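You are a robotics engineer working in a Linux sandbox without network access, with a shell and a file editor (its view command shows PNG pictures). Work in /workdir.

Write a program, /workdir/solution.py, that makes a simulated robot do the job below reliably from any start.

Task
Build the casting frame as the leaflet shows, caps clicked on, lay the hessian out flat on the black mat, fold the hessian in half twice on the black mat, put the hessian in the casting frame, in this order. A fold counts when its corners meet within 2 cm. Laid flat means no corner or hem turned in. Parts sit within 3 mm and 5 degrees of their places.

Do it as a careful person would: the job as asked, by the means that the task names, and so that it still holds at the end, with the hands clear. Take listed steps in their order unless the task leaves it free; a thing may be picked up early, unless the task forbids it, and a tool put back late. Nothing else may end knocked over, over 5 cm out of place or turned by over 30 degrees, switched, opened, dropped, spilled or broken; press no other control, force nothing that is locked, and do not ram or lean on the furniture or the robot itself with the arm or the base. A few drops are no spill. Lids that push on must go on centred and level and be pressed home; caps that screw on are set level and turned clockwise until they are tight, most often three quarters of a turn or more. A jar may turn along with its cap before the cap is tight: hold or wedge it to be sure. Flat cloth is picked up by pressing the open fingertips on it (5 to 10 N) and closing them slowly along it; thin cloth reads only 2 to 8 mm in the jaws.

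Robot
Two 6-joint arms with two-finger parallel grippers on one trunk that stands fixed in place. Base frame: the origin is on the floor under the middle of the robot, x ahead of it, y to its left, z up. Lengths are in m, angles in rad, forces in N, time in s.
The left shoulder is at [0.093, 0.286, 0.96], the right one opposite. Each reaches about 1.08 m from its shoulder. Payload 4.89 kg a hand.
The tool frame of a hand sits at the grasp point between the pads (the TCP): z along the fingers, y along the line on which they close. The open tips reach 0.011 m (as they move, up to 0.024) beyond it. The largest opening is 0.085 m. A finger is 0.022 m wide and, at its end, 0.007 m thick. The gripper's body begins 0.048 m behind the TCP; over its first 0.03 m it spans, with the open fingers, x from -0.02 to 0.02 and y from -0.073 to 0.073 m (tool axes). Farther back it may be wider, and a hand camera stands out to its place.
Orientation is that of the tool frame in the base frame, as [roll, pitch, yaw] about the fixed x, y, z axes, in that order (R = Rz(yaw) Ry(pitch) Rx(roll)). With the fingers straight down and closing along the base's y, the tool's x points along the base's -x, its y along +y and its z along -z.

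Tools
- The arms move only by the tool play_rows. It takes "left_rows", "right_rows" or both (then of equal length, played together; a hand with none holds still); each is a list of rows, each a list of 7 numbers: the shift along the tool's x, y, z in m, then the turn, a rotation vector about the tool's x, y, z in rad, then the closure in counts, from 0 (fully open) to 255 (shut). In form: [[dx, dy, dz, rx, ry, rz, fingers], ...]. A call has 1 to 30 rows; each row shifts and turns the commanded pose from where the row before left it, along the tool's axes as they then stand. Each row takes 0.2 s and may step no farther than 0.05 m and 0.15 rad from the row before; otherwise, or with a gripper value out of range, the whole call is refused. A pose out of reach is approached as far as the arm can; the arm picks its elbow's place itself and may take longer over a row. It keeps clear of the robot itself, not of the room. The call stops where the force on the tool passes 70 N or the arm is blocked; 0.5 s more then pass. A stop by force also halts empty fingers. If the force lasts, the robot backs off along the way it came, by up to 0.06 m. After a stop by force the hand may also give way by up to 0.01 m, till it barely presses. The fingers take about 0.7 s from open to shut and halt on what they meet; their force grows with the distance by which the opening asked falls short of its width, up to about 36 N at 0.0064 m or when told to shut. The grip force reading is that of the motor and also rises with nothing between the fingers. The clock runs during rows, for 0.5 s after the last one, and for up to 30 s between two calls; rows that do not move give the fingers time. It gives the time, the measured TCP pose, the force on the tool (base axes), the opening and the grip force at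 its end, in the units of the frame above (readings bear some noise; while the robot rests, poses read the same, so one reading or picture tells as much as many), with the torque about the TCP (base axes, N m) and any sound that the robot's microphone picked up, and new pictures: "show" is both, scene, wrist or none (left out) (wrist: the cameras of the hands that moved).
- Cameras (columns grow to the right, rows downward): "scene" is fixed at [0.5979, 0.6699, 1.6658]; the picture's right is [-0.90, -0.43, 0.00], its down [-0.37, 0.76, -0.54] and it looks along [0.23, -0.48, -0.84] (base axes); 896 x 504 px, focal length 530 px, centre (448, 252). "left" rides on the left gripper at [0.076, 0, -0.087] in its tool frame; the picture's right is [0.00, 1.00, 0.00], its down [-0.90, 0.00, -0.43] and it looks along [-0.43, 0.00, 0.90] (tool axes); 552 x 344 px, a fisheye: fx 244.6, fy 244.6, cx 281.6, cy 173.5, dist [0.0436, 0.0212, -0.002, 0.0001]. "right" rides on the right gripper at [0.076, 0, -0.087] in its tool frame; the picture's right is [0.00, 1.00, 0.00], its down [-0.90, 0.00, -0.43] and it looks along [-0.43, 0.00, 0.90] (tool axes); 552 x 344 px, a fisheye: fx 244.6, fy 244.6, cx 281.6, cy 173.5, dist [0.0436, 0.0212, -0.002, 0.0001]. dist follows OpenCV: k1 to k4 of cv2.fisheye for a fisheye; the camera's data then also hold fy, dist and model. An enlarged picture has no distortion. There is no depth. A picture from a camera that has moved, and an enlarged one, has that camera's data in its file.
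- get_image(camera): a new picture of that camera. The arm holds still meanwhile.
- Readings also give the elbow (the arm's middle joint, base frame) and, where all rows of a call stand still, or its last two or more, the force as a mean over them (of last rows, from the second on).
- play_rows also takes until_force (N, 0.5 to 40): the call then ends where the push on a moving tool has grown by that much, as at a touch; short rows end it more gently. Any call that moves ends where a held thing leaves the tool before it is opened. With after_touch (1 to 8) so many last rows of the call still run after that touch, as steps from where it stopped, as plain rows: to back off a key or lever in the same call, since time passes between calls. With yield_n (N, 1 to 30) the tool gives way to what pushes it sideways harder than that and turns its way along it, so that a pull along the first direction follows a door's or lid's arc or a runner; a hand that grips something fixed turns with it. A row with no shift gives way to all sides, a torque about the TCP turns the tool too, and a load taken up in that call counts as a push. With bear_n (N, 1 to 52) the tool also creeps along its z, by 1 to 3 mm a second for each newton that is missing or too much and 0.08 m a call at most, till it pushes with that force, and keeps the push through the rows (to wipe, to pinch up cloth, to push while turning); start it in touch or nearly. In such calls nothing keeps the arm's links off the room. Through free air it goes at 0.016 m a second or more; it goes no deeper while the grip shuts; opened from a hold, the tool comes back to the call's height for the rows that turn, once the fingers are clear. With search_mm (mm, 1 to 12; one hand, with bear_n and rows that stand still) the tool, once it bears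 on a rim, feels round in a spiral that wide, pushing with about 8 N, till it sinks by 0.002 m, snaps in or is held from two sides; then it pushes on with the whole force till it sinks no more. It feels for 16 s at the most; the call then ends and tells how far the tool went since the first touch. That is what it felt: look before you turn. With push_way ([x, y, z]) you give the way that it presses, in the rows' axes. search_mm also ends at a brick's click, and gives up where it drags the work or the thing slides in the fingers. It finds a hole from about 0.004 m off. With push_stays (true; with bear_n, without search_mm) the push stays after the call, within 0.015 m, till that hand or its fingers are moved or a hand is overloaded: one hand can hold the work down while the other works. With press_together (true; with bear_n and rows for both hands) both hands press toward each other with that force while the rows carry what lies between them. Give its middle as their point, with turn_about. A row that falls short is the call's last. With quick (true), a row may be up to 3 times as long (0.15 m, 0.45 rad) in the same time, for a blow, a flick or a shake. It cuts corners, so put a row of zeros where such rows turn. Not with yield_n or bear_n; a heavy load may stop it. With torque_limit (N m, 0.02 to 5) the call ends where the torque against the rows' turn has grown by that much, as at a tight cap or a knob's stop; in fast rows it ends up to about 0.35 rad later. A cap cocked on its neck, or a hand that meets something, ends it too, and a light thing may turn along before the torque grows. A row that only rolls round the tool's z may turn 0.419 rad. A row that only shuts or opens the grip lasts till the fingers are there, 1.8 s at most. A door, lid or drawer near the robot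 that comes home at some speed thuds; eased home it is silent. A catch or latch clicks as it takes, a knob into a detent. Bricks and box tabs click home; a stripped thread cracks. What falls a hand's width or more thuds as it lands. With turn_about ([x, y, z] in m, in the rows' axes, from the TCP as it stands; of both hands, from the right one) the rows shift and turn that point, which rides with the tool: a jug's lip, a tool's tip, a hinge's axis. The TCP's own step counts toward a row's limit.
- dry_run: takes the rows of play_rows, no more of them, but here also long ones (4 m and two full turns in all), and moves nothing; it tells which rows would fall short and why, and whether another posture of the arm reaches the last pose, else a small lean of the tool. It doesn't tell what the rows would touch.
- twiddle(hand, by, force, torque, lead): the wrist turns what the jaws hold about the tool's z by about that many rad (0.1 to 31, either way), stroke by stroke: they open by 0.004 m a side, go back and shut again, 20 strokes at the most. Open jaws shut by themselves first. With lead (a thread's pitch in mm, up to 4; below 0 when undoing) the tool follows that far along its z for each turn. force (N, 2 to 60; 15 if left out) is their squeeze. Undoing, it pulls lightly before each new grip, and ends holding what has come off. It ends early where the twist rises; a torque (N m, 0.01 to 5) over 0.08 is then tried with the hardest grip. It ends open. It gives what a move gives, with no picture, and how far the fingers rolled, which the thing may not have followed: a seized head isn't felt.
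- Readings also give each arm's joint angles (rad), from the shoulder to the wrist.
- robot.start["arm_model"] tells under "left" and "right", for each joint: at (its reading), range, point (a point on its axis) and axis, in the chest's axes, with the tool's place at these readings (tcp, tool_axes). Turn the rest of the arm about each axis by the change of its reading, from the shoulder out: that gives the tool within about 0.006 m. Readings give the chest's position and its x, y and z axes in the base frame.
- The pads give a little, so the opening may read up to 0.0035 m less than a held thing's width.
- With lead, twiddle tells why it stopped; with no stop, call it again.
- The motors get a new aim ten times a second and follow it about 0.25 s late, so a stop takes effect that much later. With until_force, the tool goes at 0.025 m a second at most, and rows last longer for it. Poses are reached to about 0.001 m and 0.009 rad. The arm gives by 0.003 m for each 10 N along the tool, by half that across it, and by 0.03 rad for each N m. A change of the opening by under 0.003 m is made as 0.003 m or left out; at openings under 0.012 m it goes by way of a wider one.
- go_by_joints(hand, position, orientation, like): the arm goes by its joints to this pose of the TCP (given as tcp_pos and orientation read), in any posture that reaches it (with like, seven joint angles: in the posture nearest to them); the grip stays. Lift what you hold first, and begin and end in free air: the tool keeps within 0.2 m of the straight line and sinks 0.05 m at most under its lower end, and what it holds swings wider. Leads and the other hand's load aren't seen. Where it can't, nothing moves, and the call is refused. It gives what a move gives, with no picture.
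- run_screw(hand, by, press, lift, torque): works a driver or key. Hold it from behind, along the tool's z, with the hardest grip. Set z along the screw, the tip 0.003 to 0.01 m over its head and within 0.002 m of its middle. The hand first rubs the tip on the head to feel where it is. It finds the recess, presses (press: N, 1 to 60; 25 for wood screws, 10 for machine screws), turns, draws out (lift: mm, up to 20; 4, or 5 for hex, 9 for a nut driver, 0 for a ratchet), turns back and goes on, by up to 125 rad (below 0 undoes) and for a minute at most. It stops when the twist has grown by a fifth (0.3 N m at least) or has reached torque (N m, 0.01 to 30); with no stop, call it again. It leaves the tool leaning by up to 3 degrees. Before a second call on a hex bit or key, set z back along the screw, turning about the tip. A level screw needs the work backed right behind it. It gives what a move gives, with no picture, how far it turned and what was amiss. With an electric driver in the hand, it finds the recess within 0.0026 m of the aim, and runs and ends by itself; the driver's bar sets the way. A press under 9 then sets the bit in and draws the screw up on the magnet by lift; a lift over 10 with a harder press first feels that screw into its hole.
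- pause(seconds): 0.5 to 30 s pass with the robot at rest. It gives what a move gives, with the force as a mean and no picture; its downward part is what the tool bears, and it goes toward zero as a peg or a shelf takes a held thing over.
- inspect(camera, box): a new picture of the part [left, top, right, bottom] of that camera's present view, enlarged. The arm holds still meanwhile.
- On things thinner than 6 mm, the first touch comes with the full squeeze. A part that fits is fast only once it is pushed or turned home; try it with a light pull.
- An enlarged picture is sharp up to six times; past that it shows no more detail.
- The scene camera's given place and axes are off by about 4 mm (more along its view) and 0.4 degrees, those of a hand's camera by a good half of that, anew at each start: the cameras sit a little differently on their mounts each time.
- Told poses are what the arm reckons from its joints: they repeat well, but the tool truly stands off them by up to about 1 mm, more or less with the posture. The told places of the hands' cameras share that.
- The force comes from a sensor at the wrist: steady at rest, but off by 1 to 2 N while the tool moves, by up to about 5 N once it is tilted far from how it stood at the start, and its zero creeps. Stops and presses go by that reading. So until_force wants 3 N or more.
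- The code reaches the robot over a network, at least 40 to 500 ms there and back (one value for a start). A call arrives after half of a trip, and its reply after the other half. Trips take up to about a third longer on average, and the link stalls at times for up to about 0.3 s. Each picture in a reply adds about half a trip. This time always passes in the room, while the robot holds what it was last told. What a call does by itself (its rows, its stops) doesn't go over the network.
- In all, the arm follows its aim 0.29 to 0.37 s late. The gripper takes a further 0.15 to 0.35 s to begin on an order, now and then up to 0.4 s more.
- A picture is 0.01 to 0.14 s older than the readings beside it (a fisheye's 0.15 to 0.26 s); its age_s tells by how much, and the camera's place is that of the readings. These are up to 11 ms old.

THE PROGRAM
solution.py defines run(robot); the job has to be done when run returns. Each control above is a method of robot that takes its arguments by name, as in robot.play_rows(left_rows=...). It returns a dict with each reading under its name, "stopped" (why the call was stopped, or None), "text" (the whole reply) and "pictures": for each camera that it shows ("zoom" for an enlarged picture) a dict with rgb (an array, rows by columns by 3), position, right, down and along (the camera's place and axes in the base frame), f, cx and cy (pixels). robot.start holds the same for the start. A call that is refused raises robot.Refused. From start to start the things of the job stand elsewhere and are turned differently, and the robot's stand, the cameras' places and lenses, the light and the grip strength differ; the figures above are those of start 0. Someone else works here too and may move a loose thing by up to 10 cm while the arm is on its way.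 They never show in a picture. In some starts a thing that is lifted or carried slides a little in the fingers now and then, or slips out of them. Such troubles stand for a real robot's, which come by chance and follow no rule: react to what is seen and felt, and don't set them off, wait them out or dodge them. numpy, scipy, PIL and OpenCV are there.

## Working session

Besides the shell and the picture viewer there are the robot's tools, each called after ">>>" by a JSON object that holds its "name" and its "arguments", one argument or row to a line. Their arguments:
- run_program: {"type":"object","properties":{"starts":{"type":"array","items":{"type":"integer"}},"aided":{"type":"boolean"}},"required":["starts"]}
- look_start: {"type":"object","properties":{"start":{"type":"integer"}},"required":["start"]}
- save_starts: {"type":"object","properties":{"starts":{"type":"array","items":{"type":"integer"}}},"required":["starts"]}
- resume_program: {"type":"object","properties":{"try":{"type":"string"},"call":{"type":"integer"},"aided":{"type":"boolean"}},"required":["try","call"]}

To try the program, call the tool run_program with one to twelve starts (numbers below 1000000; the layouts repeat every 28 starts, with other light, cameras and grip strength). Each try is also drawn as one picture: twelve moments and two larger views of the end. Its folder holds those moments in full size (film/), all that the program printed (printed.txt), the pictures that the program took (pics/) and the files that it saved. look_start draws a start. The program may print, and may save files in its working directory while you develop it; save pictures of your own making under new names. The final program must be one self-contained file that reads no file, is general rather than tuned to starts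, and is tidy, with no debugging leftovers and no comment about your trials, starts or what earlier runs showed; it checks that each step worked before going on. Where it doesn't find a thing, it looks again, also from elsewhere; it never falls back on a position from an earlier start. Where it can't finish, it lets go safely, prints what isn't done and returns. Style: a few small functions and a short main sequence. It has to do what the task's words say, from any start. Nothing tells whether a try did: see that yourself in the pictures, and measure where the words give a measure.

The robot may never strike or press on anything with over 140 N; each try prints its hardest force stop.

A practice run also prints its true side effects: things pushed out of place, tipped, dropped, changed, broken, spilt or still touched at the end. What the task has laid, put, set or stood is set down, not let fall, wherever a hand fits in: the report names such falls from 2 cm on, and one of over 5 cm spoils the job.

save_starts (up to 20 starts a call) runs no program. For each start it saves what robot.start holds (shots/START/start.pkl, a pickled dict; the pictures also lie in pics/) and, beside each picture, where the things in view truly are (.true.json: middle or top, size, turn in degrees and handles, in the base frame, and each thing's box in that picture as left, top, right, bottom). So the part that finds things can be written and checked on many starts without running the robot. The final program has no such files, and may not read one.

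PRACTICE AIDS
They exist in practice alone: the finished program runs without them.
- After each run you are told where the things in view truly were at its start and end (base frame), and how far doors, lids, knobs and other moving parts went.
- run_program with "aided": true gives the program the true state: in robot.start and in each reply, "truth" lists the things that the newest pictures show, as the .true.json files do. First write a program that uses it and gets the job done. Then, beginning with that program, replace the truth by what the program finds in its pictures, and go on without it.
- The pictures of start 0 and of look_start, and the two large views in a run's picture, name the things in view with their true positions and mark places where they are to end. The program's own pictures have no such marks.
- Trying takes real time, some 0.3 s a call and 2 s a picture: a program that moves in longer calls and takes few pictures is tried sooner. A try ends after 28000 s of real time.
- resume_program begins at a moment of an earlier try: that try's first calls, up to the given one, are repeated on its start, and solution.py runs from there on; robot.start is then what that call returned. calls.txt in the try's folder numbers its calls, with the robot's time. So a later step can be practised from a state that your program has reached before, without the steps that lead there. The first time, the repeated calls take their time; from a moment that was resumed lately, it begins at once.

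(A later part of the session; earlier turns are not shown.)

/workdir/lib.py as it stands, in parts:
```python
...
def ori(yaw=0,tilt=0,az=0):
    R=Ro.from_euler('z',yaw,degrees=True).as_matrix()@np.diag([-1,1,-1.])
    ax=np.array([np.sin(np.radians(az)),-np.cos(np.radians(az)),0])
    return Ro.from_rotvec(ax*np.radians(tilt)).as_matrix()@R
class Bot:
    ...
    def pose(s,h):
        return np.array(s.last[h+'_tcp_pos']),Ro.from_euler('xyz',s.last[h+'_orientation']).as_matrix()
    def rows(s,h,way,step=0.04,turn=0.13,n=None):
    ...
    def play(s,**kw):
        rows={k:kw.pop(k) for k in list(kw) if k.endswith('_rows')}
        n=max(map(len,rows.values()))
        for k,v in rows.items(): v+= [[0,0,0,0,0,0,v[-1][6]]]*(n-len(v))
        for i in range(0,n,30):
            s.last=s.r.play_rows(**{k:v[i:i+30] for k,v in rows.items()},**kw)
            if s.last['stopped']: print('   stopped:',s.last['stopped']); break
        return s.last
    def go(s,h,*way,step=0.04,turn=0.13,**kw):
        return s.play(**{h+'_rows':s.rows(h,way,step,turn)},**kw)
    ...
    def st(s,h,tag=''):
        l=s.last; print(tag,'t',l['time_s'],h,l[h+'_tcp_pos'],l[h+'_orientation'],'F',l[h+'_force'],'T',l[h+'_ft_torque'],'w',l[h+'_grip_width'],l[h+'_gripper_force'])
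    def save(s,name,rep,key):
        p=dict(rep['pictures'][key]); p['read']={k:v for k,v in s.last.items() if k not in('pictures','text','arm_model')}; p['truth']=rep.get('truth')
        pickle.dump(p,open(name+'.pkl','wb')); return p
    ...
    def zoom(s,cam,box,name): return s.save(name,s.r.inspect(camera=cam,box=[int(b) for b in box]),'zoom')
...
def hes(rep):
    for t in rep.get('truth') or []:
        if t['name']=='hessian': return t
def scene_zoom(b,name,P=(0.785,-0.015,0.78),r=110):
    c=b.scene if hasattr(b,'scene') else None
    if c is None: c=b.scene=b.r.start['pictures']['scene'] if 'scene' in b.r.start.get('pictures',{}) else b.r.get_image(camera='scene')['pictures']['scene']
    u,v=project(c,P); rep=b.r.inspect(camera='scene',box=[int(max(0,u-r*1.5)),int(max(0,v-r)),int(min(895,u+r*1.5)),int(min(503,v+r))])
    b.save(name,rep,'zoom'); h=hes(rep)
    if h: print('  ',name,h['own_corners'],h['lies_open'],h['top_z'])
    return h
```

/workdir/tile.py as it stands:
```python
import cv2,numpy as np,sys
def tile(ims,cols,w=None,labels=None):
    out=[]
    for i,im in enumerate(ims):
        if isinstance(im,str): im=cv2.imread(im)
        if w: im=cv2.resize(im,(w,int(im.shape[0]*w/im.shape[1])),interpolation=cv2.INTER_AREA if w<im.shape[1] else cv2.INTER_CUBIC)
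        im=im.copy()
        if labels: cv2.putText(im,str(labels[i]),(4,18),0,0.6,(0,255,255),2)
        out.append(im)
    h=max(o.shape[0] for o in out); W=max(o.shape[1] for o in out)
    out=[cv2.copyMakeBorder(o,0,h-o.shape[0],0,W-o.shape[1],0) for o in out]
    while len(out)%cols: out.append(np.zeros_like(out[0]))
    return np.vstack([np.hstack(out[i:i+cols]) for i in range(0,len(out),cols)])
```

>>> {"name": "run_program", "arguments": {
  "starts": [1],
  "aided": true
}}

```text
start 1: the program ran to its end; ended at 53 s after 26 calls; force stops 0; side effects: scrim is still touched; picture: runs/004_start1/film.png
truly, at the start (base frame, m): long fence middle [0.947, 0.317, 0.758], turned -89.0 degrees; short fence middle [0.977, 0.056, 0.758], turned -92.0 degrees; long fence middle [1.003, 0.32, 0.758], turned -91.0 degrees; short fence middle [1.025, 0.028, 0.758], turned -92.0 degrees; pin cap middle [0.654, 0.462, 0.749], turned 1.0 degrees; pin cap middle [0.71, 0.489, 0.749], turned 7.0 degrees; pin cap middle [0.808, 0.453, 0.749], turned 16.0 degrees; pin cap middle [0.947, 0.47, 0.749], turned -6.0 degrees; hessian middle [0.782, -0.016, 0.759], its own corners [[0.764, 0.093, 0.743], [0.796, -0.004, 0.743], [0.867, -0.114, 0.743], [0.679, -0.031, 0.743]], 35% lying open; black mat top [0.785, -0.015, 0.742], turned -90.0 degrees; casting frame top [0.77, 0.305, 0.761], turned -90.0 degrees; red peg middle [0.79, -0.26, 0.748], turned -95.0 degrees; yellow peg middle [0.85, -0.26, 0.748], turned -86.0 degrees
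truly, at the end (base frame, m): long fence middle [0.947, 0.317, 0.758], turned -89.0 degrees; short fence middle [0.977, 0.056, 0.758], turned -92.0 degrees; long fence middle [1.003, 0.32, 0.758], turned -91.0 degrees; short fence middle [1.025, 0.028, 0.758], turned -92.0 degrees; pin cap middle [0.654, 0.462, 0.749], turned 1.0 degrees; pin cap middle [0.71, 0.489, 0.749], turned 7.0 degrees; pin cap middle [0.808, 0.453, 0.749], turned 16.0 degrees; pin cap middle [0.947, 0.47, 0.749], turned -6.0 degrees; hessian middle [0.783, -0.013, 0.761], its own corners [[0.787, 0.113, 0.743], [0.794, -0.004, 0.743], [0.85, -0.132, 0.777], [0.694, -0.013, 0.774]], 36% lying open; black mat top [0.785, -0.015, 0.742], turned -90.0 degrees; casting frame top [0.77, 0.305, 0.761], turned -90.0 degrees; yellow peg middle [0.85, -0.26, 0.748], turned -86.0 degrees; red peg middle [0.79, -0.26, 0.748], turned -95.0 degrees; blue tin middle [1.03, -0.17, 0.757], turned -90.0 degrees; grey t-shirt middle [0.894, -0.53, 0.742], its own corners (two of the hem, then the upper outer ends) [[0.634, -0.712, 0.742], [0.634, -0.348, 0.743], [1.021, -0.255, 0.743], [1.021, -0.805, 0.743]], the middle of its top edge [1.118, -0.53, 0.742], 100% lying open
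60 0.0651 0.0
120 0.0453 0.0
180 0.0251 0.1
210 0.0152 0.0
230 0.0087 0.1
255 0.0 33.1
0 0.0853 0.1
real 6.0316243171691895
above t 17.0 right [0.853, -0.1097, 0.7854] [3.136, 0.007, -1.574] F [0.5, 0.2, 1.3] T [-0.03, 0.07, 0.01] w 0.0384 0.2
   stopped: stopped in row 7 (right hand): the force on the tool changed by as much as was asked; the commanded pose now lies on the row's line, as far along as the tool got
touch t 19.3 right [0.852, -0.1097, 0.7656] [3.137, -0.002, -1.564] F [1.0, -0.6, 2.3] T [0.08, 0.23, 0.01] w 0.0384 0.5
shut t 24.8 right [0.8525, -0.1097, 0.7669] [-3.142, 0.002, -1.566] F [-0.7, -0.6, 7.3] T [0.05, 0.2, -0.01] w 0.0015 39.2
ipper_force: 39.2
right_joint angles: [0.215, 1.091, 0.0, 0.864, 1.955, 1.567, -1.361]
right_elbow: [0.427, -0.3333, 1.1558]
right joints allow a turn about the tool's z of: [4.363, -1.571]
chest position: [-0.0002, 0.0001, 0.96]
chest axes: [[1.0, 0.0, 0.0002], [0.0, 1.0, 0.0], [-0.0002, 0.0, 1.0]]
real 25.399020433425903
 t 26.7 right [0.8494, -0.13, 0.7975] [-3.142, 0.002, -1.566] F [0.2, 0.9, -0.3] T [-0.1, 0.06, 0.0] w 0.0015 39.1
   z1 [[0.772, 0.103, 0.743], [0.795, -0.004, 0.743], [0.85, -0.132, 0.777], [0.68, -0.035, 0.743]] 0.35 0.798
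above t 35.0 left [0.6953, -0.0306, 0.7851] [-3.14, 0.002, 1.573] F [-0.2, 0.8, 0.8] T [-0.12, -0.04, 0.0] w 0.0384 0.0
   stopped: stopped in row 7 (left hand): the force on the tool changed by as much as was asked; the commanded pose now lies on the row's line, as far along as the tool got
touch t 37.1 left [0.6953, -0.0306, 0.7664] [3.141, 0.0, 1.573] F [0.2, -0.7, 2.3] T [0.13, 0.08, 0.01] w 0.0384 0.0
shut t 50.0 left [0.6964, -0.031, 0.7676] [3.136, 0.006, 1.567] F [1.5, 0.8, 6.4] T [0.07, 0.02, 0.01] w 0.0025 18.6
gripper_force: 39.1
right_joint angles: [0.192, 1.028, 0.0, 0.909, 1.937, 1.569, -1.384]
right_elbow: [0.416, -0.3439, 1.1799]
left joints allow a turn about the tool's z of: [1.92, -4.189]
chest position: [-0.0001, 0.0001, 0.96]
chest axes: [[1.0, 0.0, 0.0001], [0.0, 1.0, 0.0], [-0.0001, 0.0, 1.0]]
real 104.719309091568
 t 51.9 left [0.6942, -0.0102, 0.7958] [-3.141, 0.007, 1.567] F [0.6, -0.3, 0.0] T [0.03, 0.06, 0.0] w 0.0025 18.6
   z2 [[0.787, 0.113, 0.743], [0.794, -0.004, 0.743], [0.85, -0.132, 0.777], [0.694, -0.013, 0.774]] 0.36 0.797
real 111.56873846054077
```

```bash
cd /workdir; cat > sh.py <<'E'
import sys,pickle,glob,os
from tile import *
d=sorted(glob.glob('runs/*'))
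run=[x for x in d if os.path.basename(x).startswith(sys.argv[1])][-1]
cols=int(sys.argv[2]); w=int(sys.argv[3]); names=sys.argv[4:]
fs=[]
for n in names: fs+=sorted(glob.glob(f'{run}/{n}.pkl'),key=os.path.getmtime)
ims=[pickle.load(open(f,'rb'))['rgb'][...,::-1] for f in fs]
cv2.imwrite('v/a.jpg',tile(ims,cols,w,[os.path.basename(f)[:-4] for f in fs]))
E
python3 sh.py 004 3 620 right_touch right_shut right_up left_touch left_shut left_up z1 z2; cat runs/004*/calls.txt | tail -12
```

```text
15 26.9 s get_image
16 27.4 s inspect
17 30.3 s play_rows
18 33.7 s play_rows
19 35.0 s play_rows
20 37.1 s play_rows
21 37.4 s get_image
22 50.0 s play_rows
23 50.3 s get_image
24 51.9 s play_rows
25 52.2 s get_image
26 52.6 s inspect
```

View /workdir/v/a.jpg

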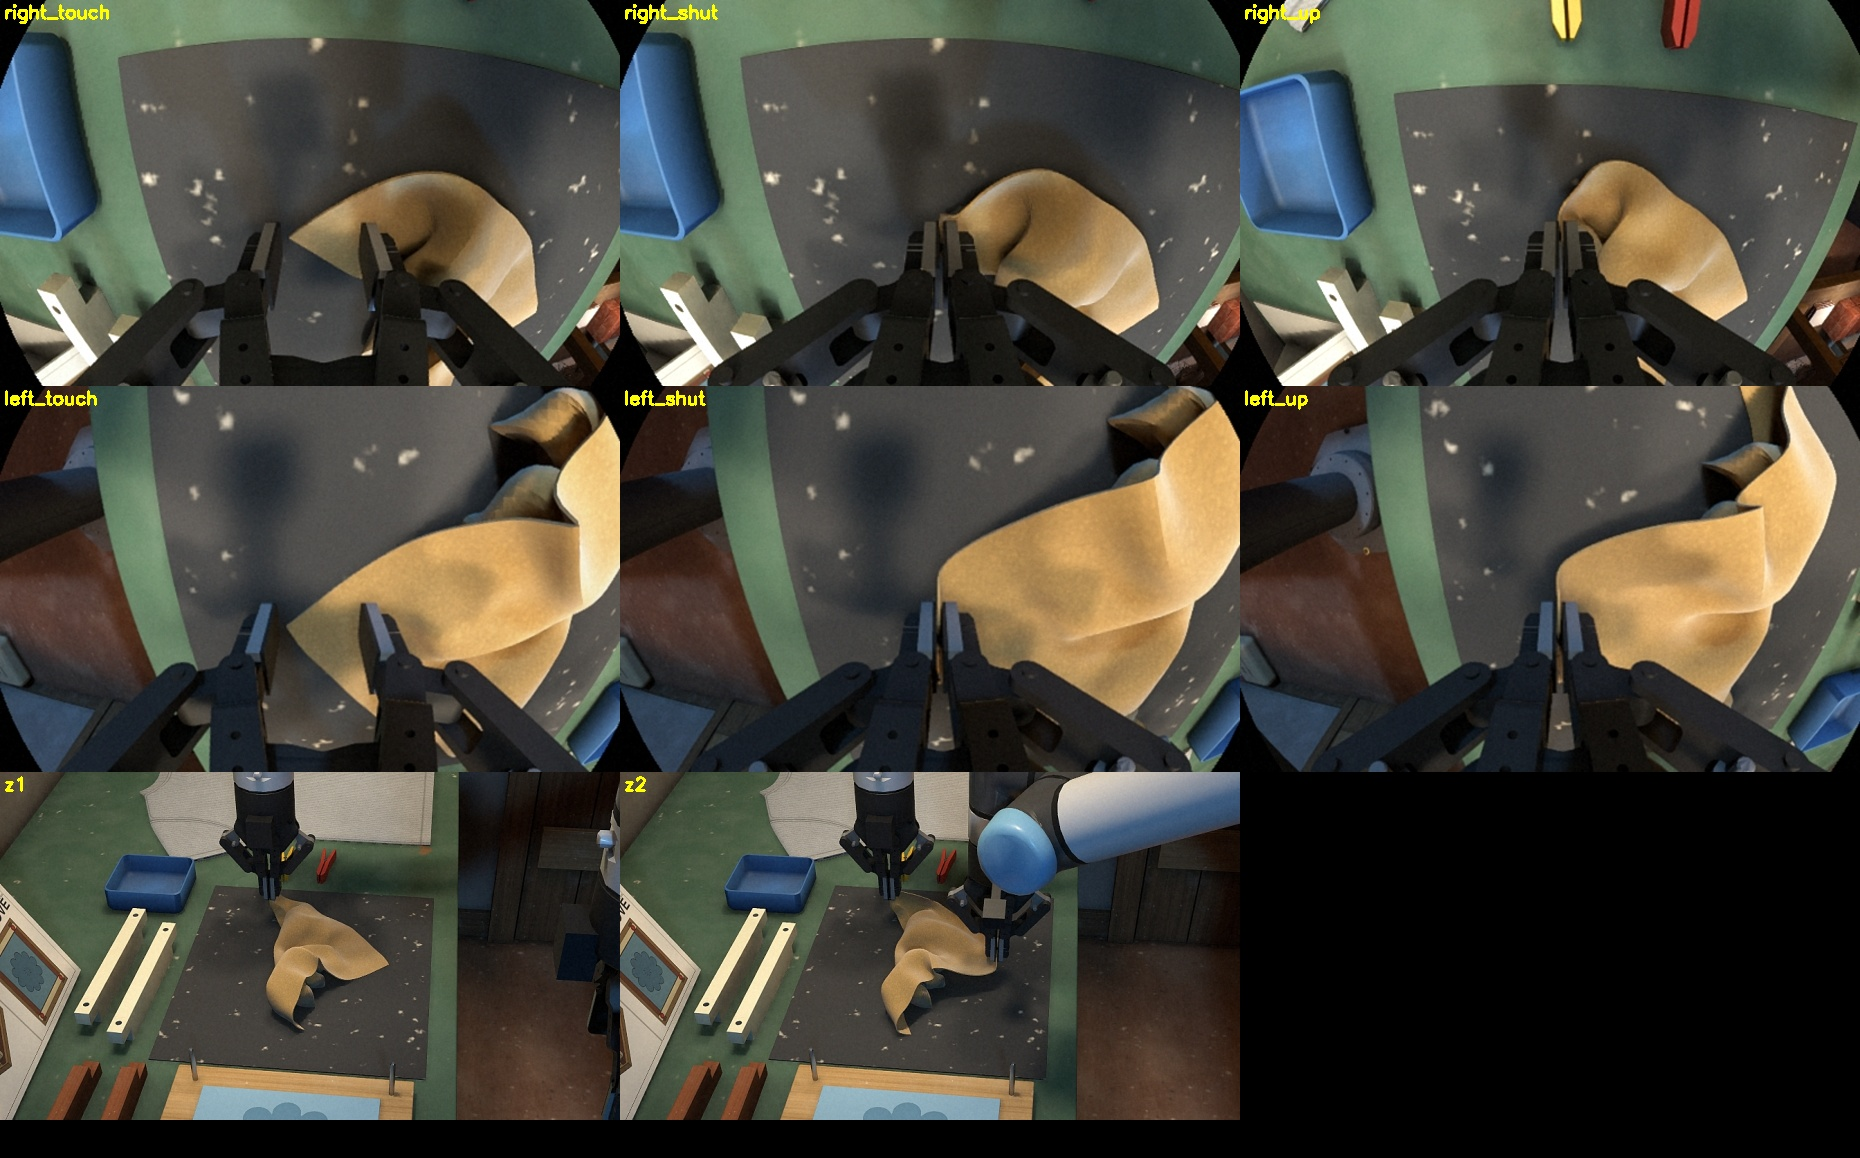

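```bash
cd /workdir; cat >> lib.py <<'E'
def go2(b,*way,step=0.03,turn=0.1,**kw):
    """way: list of (left,right) each (p,R[,g]) or None"""
    L=[];Rr=[]; cur={h:b.pose(h) for h in('left','right')}; ws={'left':[],'right':[]}; 
    for w in way:
        k=1; new={}
        for h,t in zip(('left','right'),w):
            p,R=cur[h]; t=t or (None,None)
            P=p if t[0] is None else np.array(t[0],float); Q=R if t[1] is None else t[1]
            k=max(k,int(np.ceil(max(np.linalg.norm(P-p)/step,Ro.from_matrix(R.T@Q).magnitude()/turn)))); new[h]=(P,Q,*t[2:])
        for h in new:
            p,R=cur[h]; P,Q=new[h][:2]; rv=Ro.from_matrix(R.T@Q).as_rotvec()
            for i in range(1,k+1): ws[h].append((p+(P-p)*i/k,R@Ro.from_rotvec(rv*i/k).as_matrix(),*new[h][2:]))
            cur[h]=(P,Q)
    return b.play(left_rows=b.rows('left',ws['left'],n=1),right_rows=b.rows('right',ws['right'],n=1),**kw)
E
cat > solution.py <<'E'
import sys,os,time; sys.path.insert(0,'/workdir')
from lib import *
def run(robot):
    b=Bot(robot); t=time.time()
    go2(b,(((0.72,0.02,0.92),ori(-100)),((0.83,-0.15,0.92),ori(50))),(((0.78,0.09,1.06),ori(-120)),((0.78,-0.12,1.06),ori(-20))))
    b.st('left');b.st('right'); scene_zoom(b,'z1',(0.78,0,0.9),150); print('real',time.time()-t)
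    go2(b,(((0.78,0.10,1.06),None),((0.78,-0.13,1.06),None)),step=0.004)
    b.st('left');b.st('right'); scene_zoom(b,'z2',(0.78,0,0.9),150); print('real',time.time()-t)
    go2(b,(((0.86,0.10,1.04),None),((0.86,-0.13,1.04),None)),(((0.86,0.10,0.99),None),((0.86,-0.13,0.99),None)),step=0.02)
    b.st('left');b.st('right'); scene_zoom(b,'z3',(0.78,0,0.9),150); print('real',time.time()-t)
    go2(b,(((0.76,0.10,0.87),None),((0.76,-0.13,0.87),None)),step=0.02)
    b.st('left');b.st('right'); scene_zoom(b,'z4',(0.78,0,0.9),150); print('real',time.time()-t)
    go2(b,(((0.67,0.10,0.775),None),((0.67,-0.13,0.775),None)),step=0.02)
    b.st('left');b.st('right'); scene_zoom(b,'z5',(0.78,0,0.9),150); print('real',time.time()-t)
    go2(b,((None,None,140),(None,None,140)),(None,None),(None,None),(((0.65,0.12,0.85),None),((0.65,-0.15,0.85),None)),(((0.6,0.3,0.95),ori(-30)),((0.78,-0.02,0.98),ori(0,-15),0)))
    b.st('left');b.st('right'); scene_zoom(b,'z6'); print('real',time.time()-t)
    b.zoom('right',[281-150,173-150,281+150,173+150],'z7')
E
```

```text
(no output)
```

>>> {"name": "resume_program", "arguments": {
  "try": "004_start1",
  "call": 24,
  "aided": true
}}

```text
start 1: the program ran to its end; ended at 76 s after 14 calls; force stops 0; side effects: none; picture: runs/005_start1/film.png
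truly, at the start (base frame, m): long fence middle [0.947, 0.317, 0.758], turned -89.0 degrees; short fence middle [0.977, 0.056, 0.758], turned -92.0 degrees; long fence middle [1.003, 0.32, 0.758], turned -91.0 degrees; short fence middle [1.025, 0.028, 0.758], turned -92.0 degrees; pin cap middle [0.654, 0.462, 0.749], turned 1.0 degrees; pin cap middle [0.71, 0.489, 0.749], turned 7.0 degrees; pin cap middle [0.808, 0.453, 0.749], turned 16.0 degrees; pin cap middle [0.947, 0.47, 0.749], turned -6.0 degrees; hessian middle [0.782, -0.016, 0.759], its own corners [[0.764, 0.093, 0.743], [0.796, -0.004, 0.743], [0.867, -0.114, 0.743], [0.679, -0.031, 0.743]], 35% lying open; black mat top [0.785, -0.015, 0.742], turned -90.0 degrees; casting frame top [0.77, 0.305, 0.761], turned -90.0 degrees; red peg middle [0.79, -0.26, 0.748], turned -95.0 degrees; yellow peg middle [0.85, -0.26, 0.748], turned -86.0 degrees
truly, at the end (base frame, m): long fence middle [0.947, 0.317, 0.758], turned -89.0 degrees; short fence middle [0.977, 0.056, 0.758], turned -92.0 degrees; long fence middle [1.003, 0.32, 0.758], turned -91.0 degrees; short fence middle [1.025, 0.028, 0.758], turned -92.0 degrees; pin cap middle [0.654, 0.462, 0.749], turned 1.0 degrees; pin cap middle [0.71, 0.489, 0.749], turned 7.0 degrees; pin cap middle [0.808, 0.453, 0.749], turned 16.0 degrees; pin cap middle [0.947, 0.47, 0.749], turned -6.0 degrees; hessian middle [0.768, 0.007, 0.747], its own corners [[0.836, 0.141, 0.743], [0.874, -0.084, 0.743], [0.66, -0.135, 0.757], [0.655, 0.105, 0.743]], 84% lying open; black mat top [0.785, -0.015, 0.742], turned -90.0 degrees; casting frame top [0.77, 0.305, 0.761], turned -90.0 degrees; red peg middle [0.79, -0.26, 0.748], turned -95.0 degrees; yellow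 peg middle [0.85, -0.26, 0.748], turned -86.0 degrees; blue tin middle [1.03, -0.17, 0.757], turned -90.0 degrees
 t 57.0 left [0.7797, 0.0891, 1.0605] [-3.14, 0.0, 1.051] F [0.1, -0.3, -0.5] T [0.03, 0.0, 0.0] w 0.0025 18.6
 t 57.0 right [0.7797, -0.1193, 1.0602] [3.14, 0.004, 2.794] F [1.6, 0.0, 1.0] T [0.01, 0.22, 0.04] w 0.0015 38.8
   z1 [[0.766, 0.156, 0.811], [0.798, -0.082, 0.77], [0.778, -0.119, 1.039], [0.778, 0.087, 1.039]] 0.2 1.056
real 16.256199598312378
 t 59.3 left [0.781, 0.1001, 1.0606] [-3.14, 0.0, 1.052] F [0.5, -0.6, 0.5] T [0.03, 0.06, 0.03] w 0.0025 18.7
 t 59.3 right [0.7799, -0.1301, 1.0597] [3.14, 0.004, 2.796] F [0.5, 1.2, 1.1] T [-0.11, 0.07, 0.04] w 0.0015 39.3
   z2 [[0.771, 0.157, 0.809], [0.794, -0.083, 0.772], [0.778, -0.129, 1.039], [0.78, 0.098, 1.038]] 0.16 1.055
real 20.355879068374634
 t 62.2 left [0.8593, 0.1003, 0.9895] [-3.138, 0.0, 1.051] F [0.0, 0.2, 0.0] T [-0.1, -0.01, 0.02] w 0.0025 18.4
 t 62.2 right [0.8602, -0.1312, 0.9899] [3.14, 0.004, 2.796] F [0.5, 1.4, 1.5] T [-0.13, 0.05, 0.04] w 0.0015 39.0
   z3 [[0.83, 0.139, 0.743], [0.874, -0.083, 0.745], [0.858, -0.13, 0.969], [0.858, 0.099, 0.967]] 0.2 0.984
real 26.465997457504272
 t 65.1 left [0.7597, 0.0997, 0.87] [3.141, -0.001, 1.051] F [0.8, -0.4, 0.2] T [0.05, 0.12, 0.04] w 0.0025 19.4
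 t 65.1 right [0.7595, -0.1288, 0.8702] [3.14, 0.004, 2.796] F [0.9, 0.7, 1.2] T [-0.07, 0.14, 0.04] w 0.0015 38.4
   z4 [[0.836, 0.141, 0.743], [0.874, -0.084, 0.743], [0.757, -0.128, 0.85], [0.758, 0.099, 0.848]] 0.52 0.865
real 33.63081932067871
 t 67.9 left [0.6693, 0.1012, 0.775] [-3.14, -0.001, 1.051] F [0.5, -0.1, 0.4] T [-0.02, 0.06, 0.02] w 0.0025 19.1
 t 67.9 right [0.6698, -0.1301, 0.7767] [3.138, 0.004, 2.794] F [1.4, 1.7, 2.4] T [-0.13, 0.01, 0.0] w 0.0015 38.9
   z5 [[0.836, 0.141, 0.743], [0.874, -0.084, 0.743], [0.668, -0.129, 0.756], [0.668, 0.1, 0.753]] 0.82 0.77
real 40.92456126213074
 t 74.7 left [0.6015, 0.3, 0.9496] [-3.142, -0.003, 2.615] F [0.3, -0.4, -0.3] T [0.05, 0.04, 0.0] w 0.0384 0.1
 t 74.7 right [0.7789, -0.0222, 0.9773] [-3.14, -0.258, 3.138] F [0.9, 0.5, 1.0] T [-0.08, 0.08, 0.03] w 0.0849 0.1
   z6 [[0.836, 0.141, 0.743], [0.874, -0.084, 0.743], [0.66, -0.135, 0.757], [0.655, 0.105, 0.743]] 0.84 0.769
real 47.55760383605957
```

```bash
cd /workdir; python3 sh.py 005 3 620 'z?'
```

```text
(no output)
```

View /workdir/v/a.jpg

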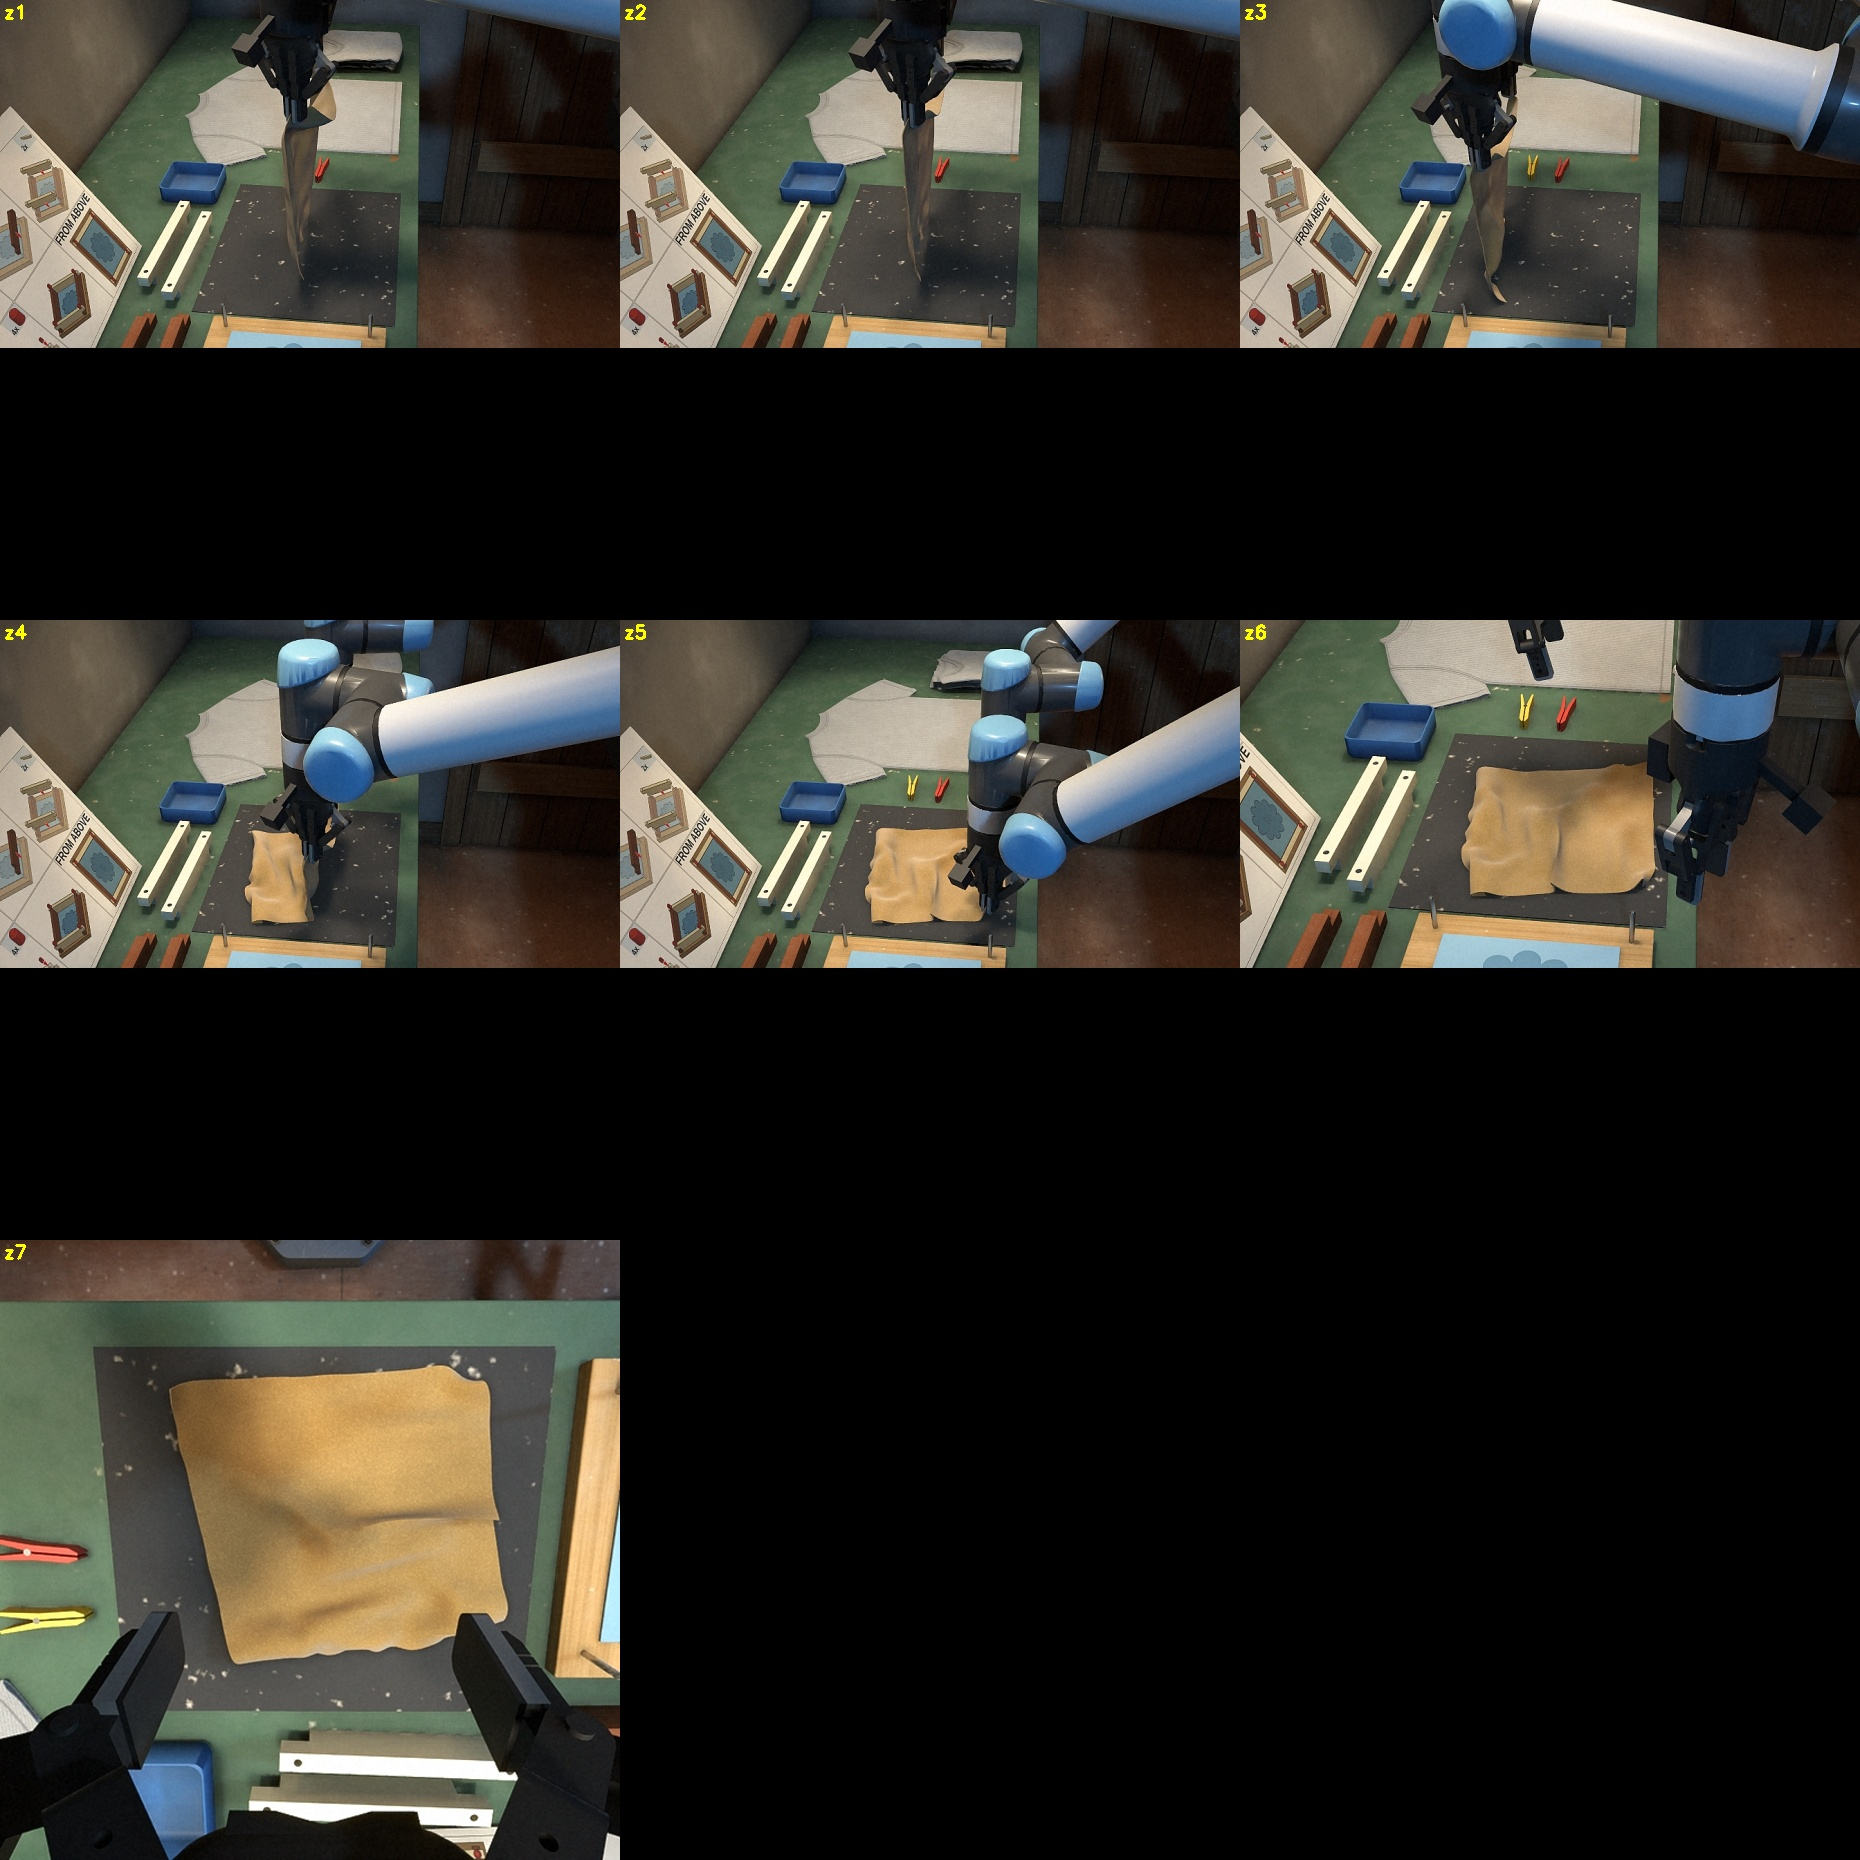

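```bash
cd /workdir; cat >> lib.py <<'E'
def pinch(b,h,p,R,g0=150,F=7,n=10):
    b.go(h,((p[0],p[1],0.83),R,g0),((p[0],p[1],0.775),R,g0))
    b.go(h,((p[0],p[1],0.75),R),step=0.004,until_force=4); b.st(h,'touch'); 
    b.play(**{h+'_rows':[[0,0,0,0,0,0,g0]]*2+[[0,0,0,0,0,0,int(g)] for g in np.linspace(g0,255,n)]+[[0,0,0,0,0,0,255]]*2},bear_n=F); b.grip[h]=255; b.st(h,'shut')
E
cat > solution.py <<'E'
import sys,os,time; sys.path.insert(0,'/workdir')
from lib import *
def run(robot):
    b=Bot(robot); t=time.time()
    def Z(n,*a): b.st('left');b.st('right'); scene_zoom(b,n,*a); print('real',time.time()-t)
    pinch(b,'right',(0.856,-0.111),ori(80),160)
    b.go('right',((0.856,-0.115,0.78),None),step=0.015)
    b.go('left',((0.65,0.1,0.95),ori(0)))
    pinch(b,'left',(0.691,-0.031),ori(-90),160)
    go2(b,(((0.72,0.02,0.92),ori(-100)),((0.83,-0.15,0.92),ori(50))),(((0.85,0.10,1.08),ori(-120)),((0.85,-0.13,1.08),ori(-20))))
    Z('z1',(0.85,0,0.92),130)
    for i,w in enumerate((0.24,0.25,0.26)):
        go2(b,(((0.85,-0.015+w/2,1.08),None),((0.85,-0.015-w/2,1.08),None)),step=0.004); b.last=robot.pause(seconds=0.6)
        Z(f'z{i+2}',(0.85,0,0.92),130)
E
```

```text
(no output)
```

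>>> {"name": "run_program", "arguments": {
  "starts": [10],
  "aided": true
}}

```text
start 10: the program ran to its end; ended at 43 s after 19 calls; force stops 0; side effects: scrim is still touched; picture: runs/006_start10/film.png
truly, at the start (base frame, m): long fence middle [0.953, 0.342, 0.758], turned -88.0 degrees; short fence middle [0.98, 0.02, 0.758], turned -90.0 degrees; long fence middle [1.017, 0.282, 0.758], turned -96.0 degrees; short fence middle [1.03, 0.02, 0.758], turned -90.0 degrees; pin cap middle [0.634, 0.468, 0.749], turned 38.0 degrees; pin cap middle [0.753, 0.497, 0.749], turned 8.0 degrees; pin cap middle [0.811, 0.475, 0.749], turned 1.0 degrees; pin cap middle [0.893, 0.449, 0.749], turned -10.0 degrees; hessian middle [0.782, -0.016, 0.759], its own corners [[0.764, 0.093, 0.743], [0.796, -0.004, 0.743], [0.867, -0.114, 0.743], [0.679, -0.031, 0.743]], 35% lying open; black mat top [0.785, -0.015, 0.742], turned -90.0 degrees; casting frame top [0.77, 0.305, 0.761], turned -90.0 degrees; red peg middle [0.79, -0.26, 0.748], turned -95.0 degrees; yellow peg middle [0.85, -0.26, 0.748], turned -86.0 degrees
truly, at the end (base frame, m): long fence middle [0.953, 0.342, 0.758], turned -88.0 degrees; short fence middle [0.98, 0.02, 0.758], turned -90.0 degrees; long fence middle [1.017, 0.282, 0.758], turned -96.0 degrees; short fence middle [1.03, 0.02, 0.758], turned -90.0 degrees; pin cap middle [0.634, 0.468, 0.749], turned 38.0 degrees; pin cap middle [0.753, 0.497, 0.749], turned 8.0 degrees; pin cap middle [0.811, 0.475, 0.749], turned 1.0 degrees; pin cap middle [0.893, 0.449, 0.749], turned -10.0 degrees; hessian middle [0.85, 0.005, 0.937], its own corners [[0.838, 0.141, 0.811], [0.848, -0.099, 0.795], [0.846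, -0.143, 1.063], [0.848, 0.112, 1.056]], 11% lying open; black mat top [0.785, -0.015, 0.742], turned -90.0 degrees; casting frame top [0.77, 0.305, 0.761], turned -90.0 degrees; yellow peg middle [0.85, -0.26, 0.748], turned -86.0 degrees; red peg middle [0.79, -0.26, 0.748], turned -95.0 degrees; blue tin middle [1.03, -0.17, 0.757], turned -90.0 degrees; casting frame leaflet middle [1.165, 0.12, 0.873], turned -87.0 degrees
   stopped: stopped in row 5 (right hand): the force on the tool changed by as much as was asked; the commanded pose now lies on the row's line, as far along as the tool got
touch t 4.9 right [0.856, -0.1107, 0.7664] [3.14, 0.0, -1.743] F [0.6, -0.3, 1.7] T [0.04, 0.08, 0.02] w 0.0324 0.0
shut t 13.8 right [0.855, -0.11, 0.767] [3.14, -0.005, -1.747] F [-4.9, 1.1, 6.8] T [-0.03, 0.16, 0.01] w 0.0016 19.3
   stopped: stopped in row 5 (left hand): the force on the tool changed by as much as was asked; the commanded pose now lies on the row's line, as far along as the tool got
touch t 24.6 left [0.6906, -0.0315, 0.7665] [-3.138, 0.002, 1.571] F [-0.3, 0.1, 0.9] T [0.04, 0.02, 0.03] w 0.0316 0.1
shut t 28.8 left [0.6928, -0.0313, 0.7668] [3.13, -0.002, 1.573] F [2.6, -0.2, 6.8] T [-0.02, -0.08, 0.04] w 0.002 26.2
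 t 33.5 left [0.8445, 0.0974, 1.0667] [-3.138, 0.002, 1.063] F [0.0, -0.5, -0.2] T [0.05, 0.03, 0.02] w 0.002 25.4
 t 33.5 right [0.8504, -0.13, 1.08] [-3.141, 0.002, 2.792] F [0.4, 0.0, -1.3] T [0.01, 0.06, 0.01] w 0.0016 19.3
   z1 [[0.837, 0.119, 0.8], [0.859, -0.118, 0.8], [0.847, -0.13, 1.061], [0.843, 0.097, 1.043]] 0.12 1.061
real 62.48700428009033
 t 36.3 left [0.8451, 0.1007, 1.0718] [3.14, 0.004, 1.061] F [0.1, -2.4, -0.4] T [0.02, 0.02, 0.04] w 0.002 26.3
 t 36.3 right [0.8499, -0.1329, 1.0795] [3.142, 0.0, 2.794] F [0.5, 2.4, -1.0] T [0.0, 0.07, 0.02] w 0.0016 18.4
   z2 [[0.841, 0.122, 0.805], [0.854, -0.115, 0.802], [0.847, -0.132, 1.061], [0.844, 0.1, 1.048]] 0.12 1.061
real 68.60546088218689
 t 39.2 left [0.8463, 0.1049, 1.0772] [3.129, 0.014, 1.06] F [0.7, -11.5, -0.7] T [-0.17, 0.12, 0.0] w 0.002 25.4
 t 39.2 right [0.8496, -0.1365, 1.0799] [3.133, -0.004, 2.794] F [-0.1, 10.8, -1.2] T [0.31, -0.03, -0.04] w 0.002 19.4
   z3 [[0.841, 0.122, 0.811], [0.852, -0.111, 0.807], [0.846, -0.136, 1.061], [0.845, 0.104, 1.054]] 0.12 1.063
real 74.2551338672638
 t 42.6 left [0.8492, 0.1128, 1.0798] [3.126, 0.017, 1.058] F [-0.2, -17.4, -0.7] T [-0.3, 0.05, 0.06] w 0.002 26.7
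 t 42.6 right [0.8502, -0.1431, 1.0812] [3.123, -0.004, 2.791] F [1.2, 17.4, -1.5] T [0.42, 0.08, -0.21] w 0.0036 38.1
   z4 [[0.839, 0.141, 0.811], [0.846, -0.099, 0.795], [0.846, -0.143, 1.063], [0.848, 0.112, 1.056]] 0.11 1.066
real 82.95584607124329
```

```bash
cd /workdir; python3 sh.py 006 2 700 'z?'
```

```text
(no output)
```

View /workdir/v/a.jpg

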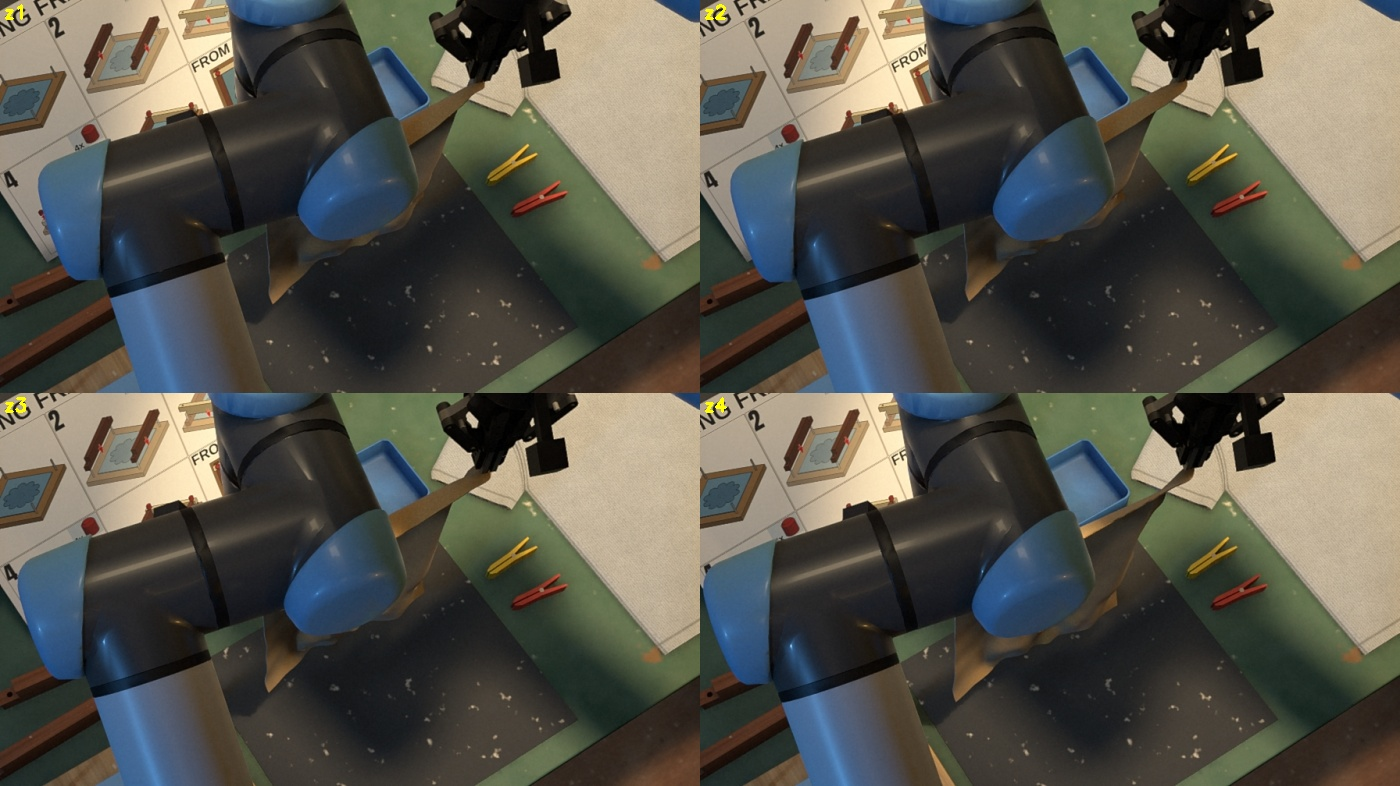

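```bash
cd /workdir; cat runs/006*/calls.txt | tail -12; cat >> lib.py <<'E'
def top(b,name,h='right',r=150):
    b.go(h,((0.78,-0.02,0.98),ori(0,-15),0))
    rep=b.r.inspect(camera=h,box=[281-r,165-r,281+r,165+r]); b.save(name,rep,'zoom'); t=hes(rep)
    if t:
        c=np.array(t['own_corners']); print('  ',name,t['own_corners'],t['lies_open'],t['top_z'],np.linalg.norm(c-np.roll(c,-1,0),axis=1))
    return t
E
cat > solution.py <<'E'
import sys,os,time; sys.path.insert(0,'/workdir')
from lib import *
def run(robot):
    b=Bot(robot); t=time.time()
    def Z(n,*a): b.st('left');b.st('right'); scene_zoom(b,n,*a); print('real',time.time()-t)
    def W(x,z,tilt,w=0.228): return (((x,-0.015+w/2,z),ori(-120,tilt)),((x,-0.015-w/2,z),ori(-20,tilt)))
    go2(b,W(0.85,1.06,20),W(0.94,1.05,35),step=0.015); b.last=robot.pause(seconds=1.5)
    Z('z1',(0.85,0,0.92),130)
    go2(b,W(0.94,1.02,35),W(0.88,0.98,35),W(0.80,0.90,35),step=0.012)
    Z('z2',(0.85,0,0.92),130)
    go2(b,W(0.72,0.81,35),W(0.655,0.772,35),step=0.012)
    Z('z3',(0.85,0,0.92),130)
    go2(b,((None,None,140),(None,None,140)),(None,None),(None,None),W(0.62,0.80,35,0.26),W(0.60,0.9,35,0.3))
    b.go('left',((0.6,0.35,0.95),ori(-30)))
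    top(b,'z4')
E
```

```text
8 28.8 s play_rows
9 33.5 s play_rows
10 33.5 s inspect
11 35.1 s play_rows
12 36.3 s pause
13 36.4 s inspect
14 38.0 s play_rows
15 39.2 s pause
16 39.3 s inspect
17 41.4 s play_rows
18 42.6 s pause
19 42.7 s inspect
```

>>> {"name": "resume_program", "arguments": {
  "try": "006_start10",
  "call": 12,
  "aided": true
}}

```text
start 10: the program ran to its end; ended at 61 s after 12 calls; force stops 0; side effects: none; picture: runs/007_start10/film.png
truly, at the start (base frame, m): long fence middle [0.953, 0.342, 0.758], turned -88.0 degrees; short fence middle [0.98, 0.02, 0.758], turned -90.0 degrees; long fence middle [1.017, 0.282, 0.758], turned -96.0 degrees; short fence middle [1.03, 0.02, 0.758], turned -90.0 degrees; pin cap middle [0.634, 0.468, 0.749], turned 38.0 degrees; pin cap middle [0.753, 0.497, 0.749], turned 8.0 degrees; pin cap middle [0.811, 0.475, 0.749], turned 1.0 degrees; pin cap middle [0.893, 0.449, 0.749], turned -10.0 degrees; hessian middle [0.782, -0.016, 0.759], its own corners [[0.764, 0.093, 0.743], [0.796, -0.004, 0.743], [0.867, -0.114, 0.743], [0.679, -0.031, 0.743]], 35% lying open; black mat top [0.785, -0.015, 0.742], turned -90.0 degrees; casting frame top [0.77, 0.305, 0.761], turned -90.0 degrees; red peg middle [0.79, -0.26, 0.748], turned -95.0 degrees; yellow peg middle [0.85, -0.26, 0.748], turned -86.0 degrees
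truly, at the end (base frame, m): long fence middle [0.953, 0.342, 0.758], turned -88.0 degrees; short fence middle [0.98, 0.02, 0.758], turned -90.0 degrees; long fence middle [1.017, 0.282, 0.758], turned -96.0 degrees; short fence middle [1.03, 0.02, 0.758], turned -90.0 degrees; pin cap middle [0.634, 0.468, 0.749], turned 38.0 degrees; pin cap middle [0.753, 0.497, 0.749], turned 8.0 degrees; pin cap middle [0.811, 0.475, 0.749], turned 1.0 degrees; pin cap middle [0.893, 0.449, 0.749], turned -10.0 degrees; hessian middle [0.787, -0.008, 0.744], its own corners [[0.914, 0.129, 0.743], [0.926, -0.126, 0.743], [0.654, -0.135, 0.751], [0.663, 0.098, 0.743]], 96% lying open; black mat top [0.785, -0.015, 0.742], turned -90.0 degrees; casting frame top [0.77, 0.305, 0.761], turned -90.0 degrees; red peg middle [0.79, -0.26, 0.748], turned -95.0 degrees; yellow peg middle [0.85, -0.26, 0.748], turned -86.0 degrees; blue tin middle [1.03, -0.17, 0.757], turned -90.0 degrees; casting frame leaflet middle [1.165, 0.12, 0.873], turned -87.0 degrees
 t 41.4 left [0.9399, 0.0994, 1.0503] [2.599, -0.288, 1.129] F [-0.8, -2.1, -0.3] T [0.22, -0.05, 0.2] w 0.002 25.6
 t 41.4 right [0.9394, -0.13, 1.0502] [2.911, 0.571, 2.728] F [1.8, 0.4, -1.0] T [-0.08, 0.15, -0.03] w 0.0016 18.6
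   z1 [[0.936, 0.133, 0.796], [0.973, -0.108, 0.78], [0.948, -0.129, 1.033], [0.953, 0.099, 1.03]] 0.14 1.042
real 16.19816517829895
 t 46.5 left [0.8015, 0.0994, 0.8989] [2.595, -0.297, 1.131] F [-0.1, -1.9, -0.7] T [0.24, -0.01, 0.19] w 0.002 25.7
 t 46.5 right [0.8005, -0.128, 0.8996] [2.899, 0.565, 2.714] F [1.9, 0.3, -0.4] T [-0.09, 0.2, -0.03] w 0.0016 18.4
   z2 [[0.906, 0.125, 0.743], [0.965, -0.107, 0.741], [0.809, -0.127, 0.882], [0.816, 0.099, 0.879]] 0.53 0.89
real 28.51712703704834
 t 51.0 left [0.6548, 0.0987, 0.772] [2.595, -0.288, 1.131] F [0.2, -2.2, -0.2] T [0.26, 0.08, 0.21] w 0.002 25.8
 t 51.0 right [0.6547, -0.1294, 0.7709] [2.908, 0.571, 2.726] F [2.3, 0.2, -0.5] T [-0.04, 0.2, -0.02] w 0.0016 18.6
   z3 [[0.914, 0.129, 0.743], [0.926, -0.126, 0.743], [0.663, -0.129, 0.754], [0.669, 0.098, 0.752]] 0.95 0.763
real 39.322447299957275
   z4 [[0.914, 0.129, 0.743], [0.926, -0.126, 0.743], [0.654, -0.135, 0.751], [0.663, 0.098, 0.743]] 0.96 0.759 [0.2553 0.2723 0.2333 0.2529]
```

```bash
cd /workdir; python3 sh.py 007 2 700 'z?'
```

```text
(no output)
```

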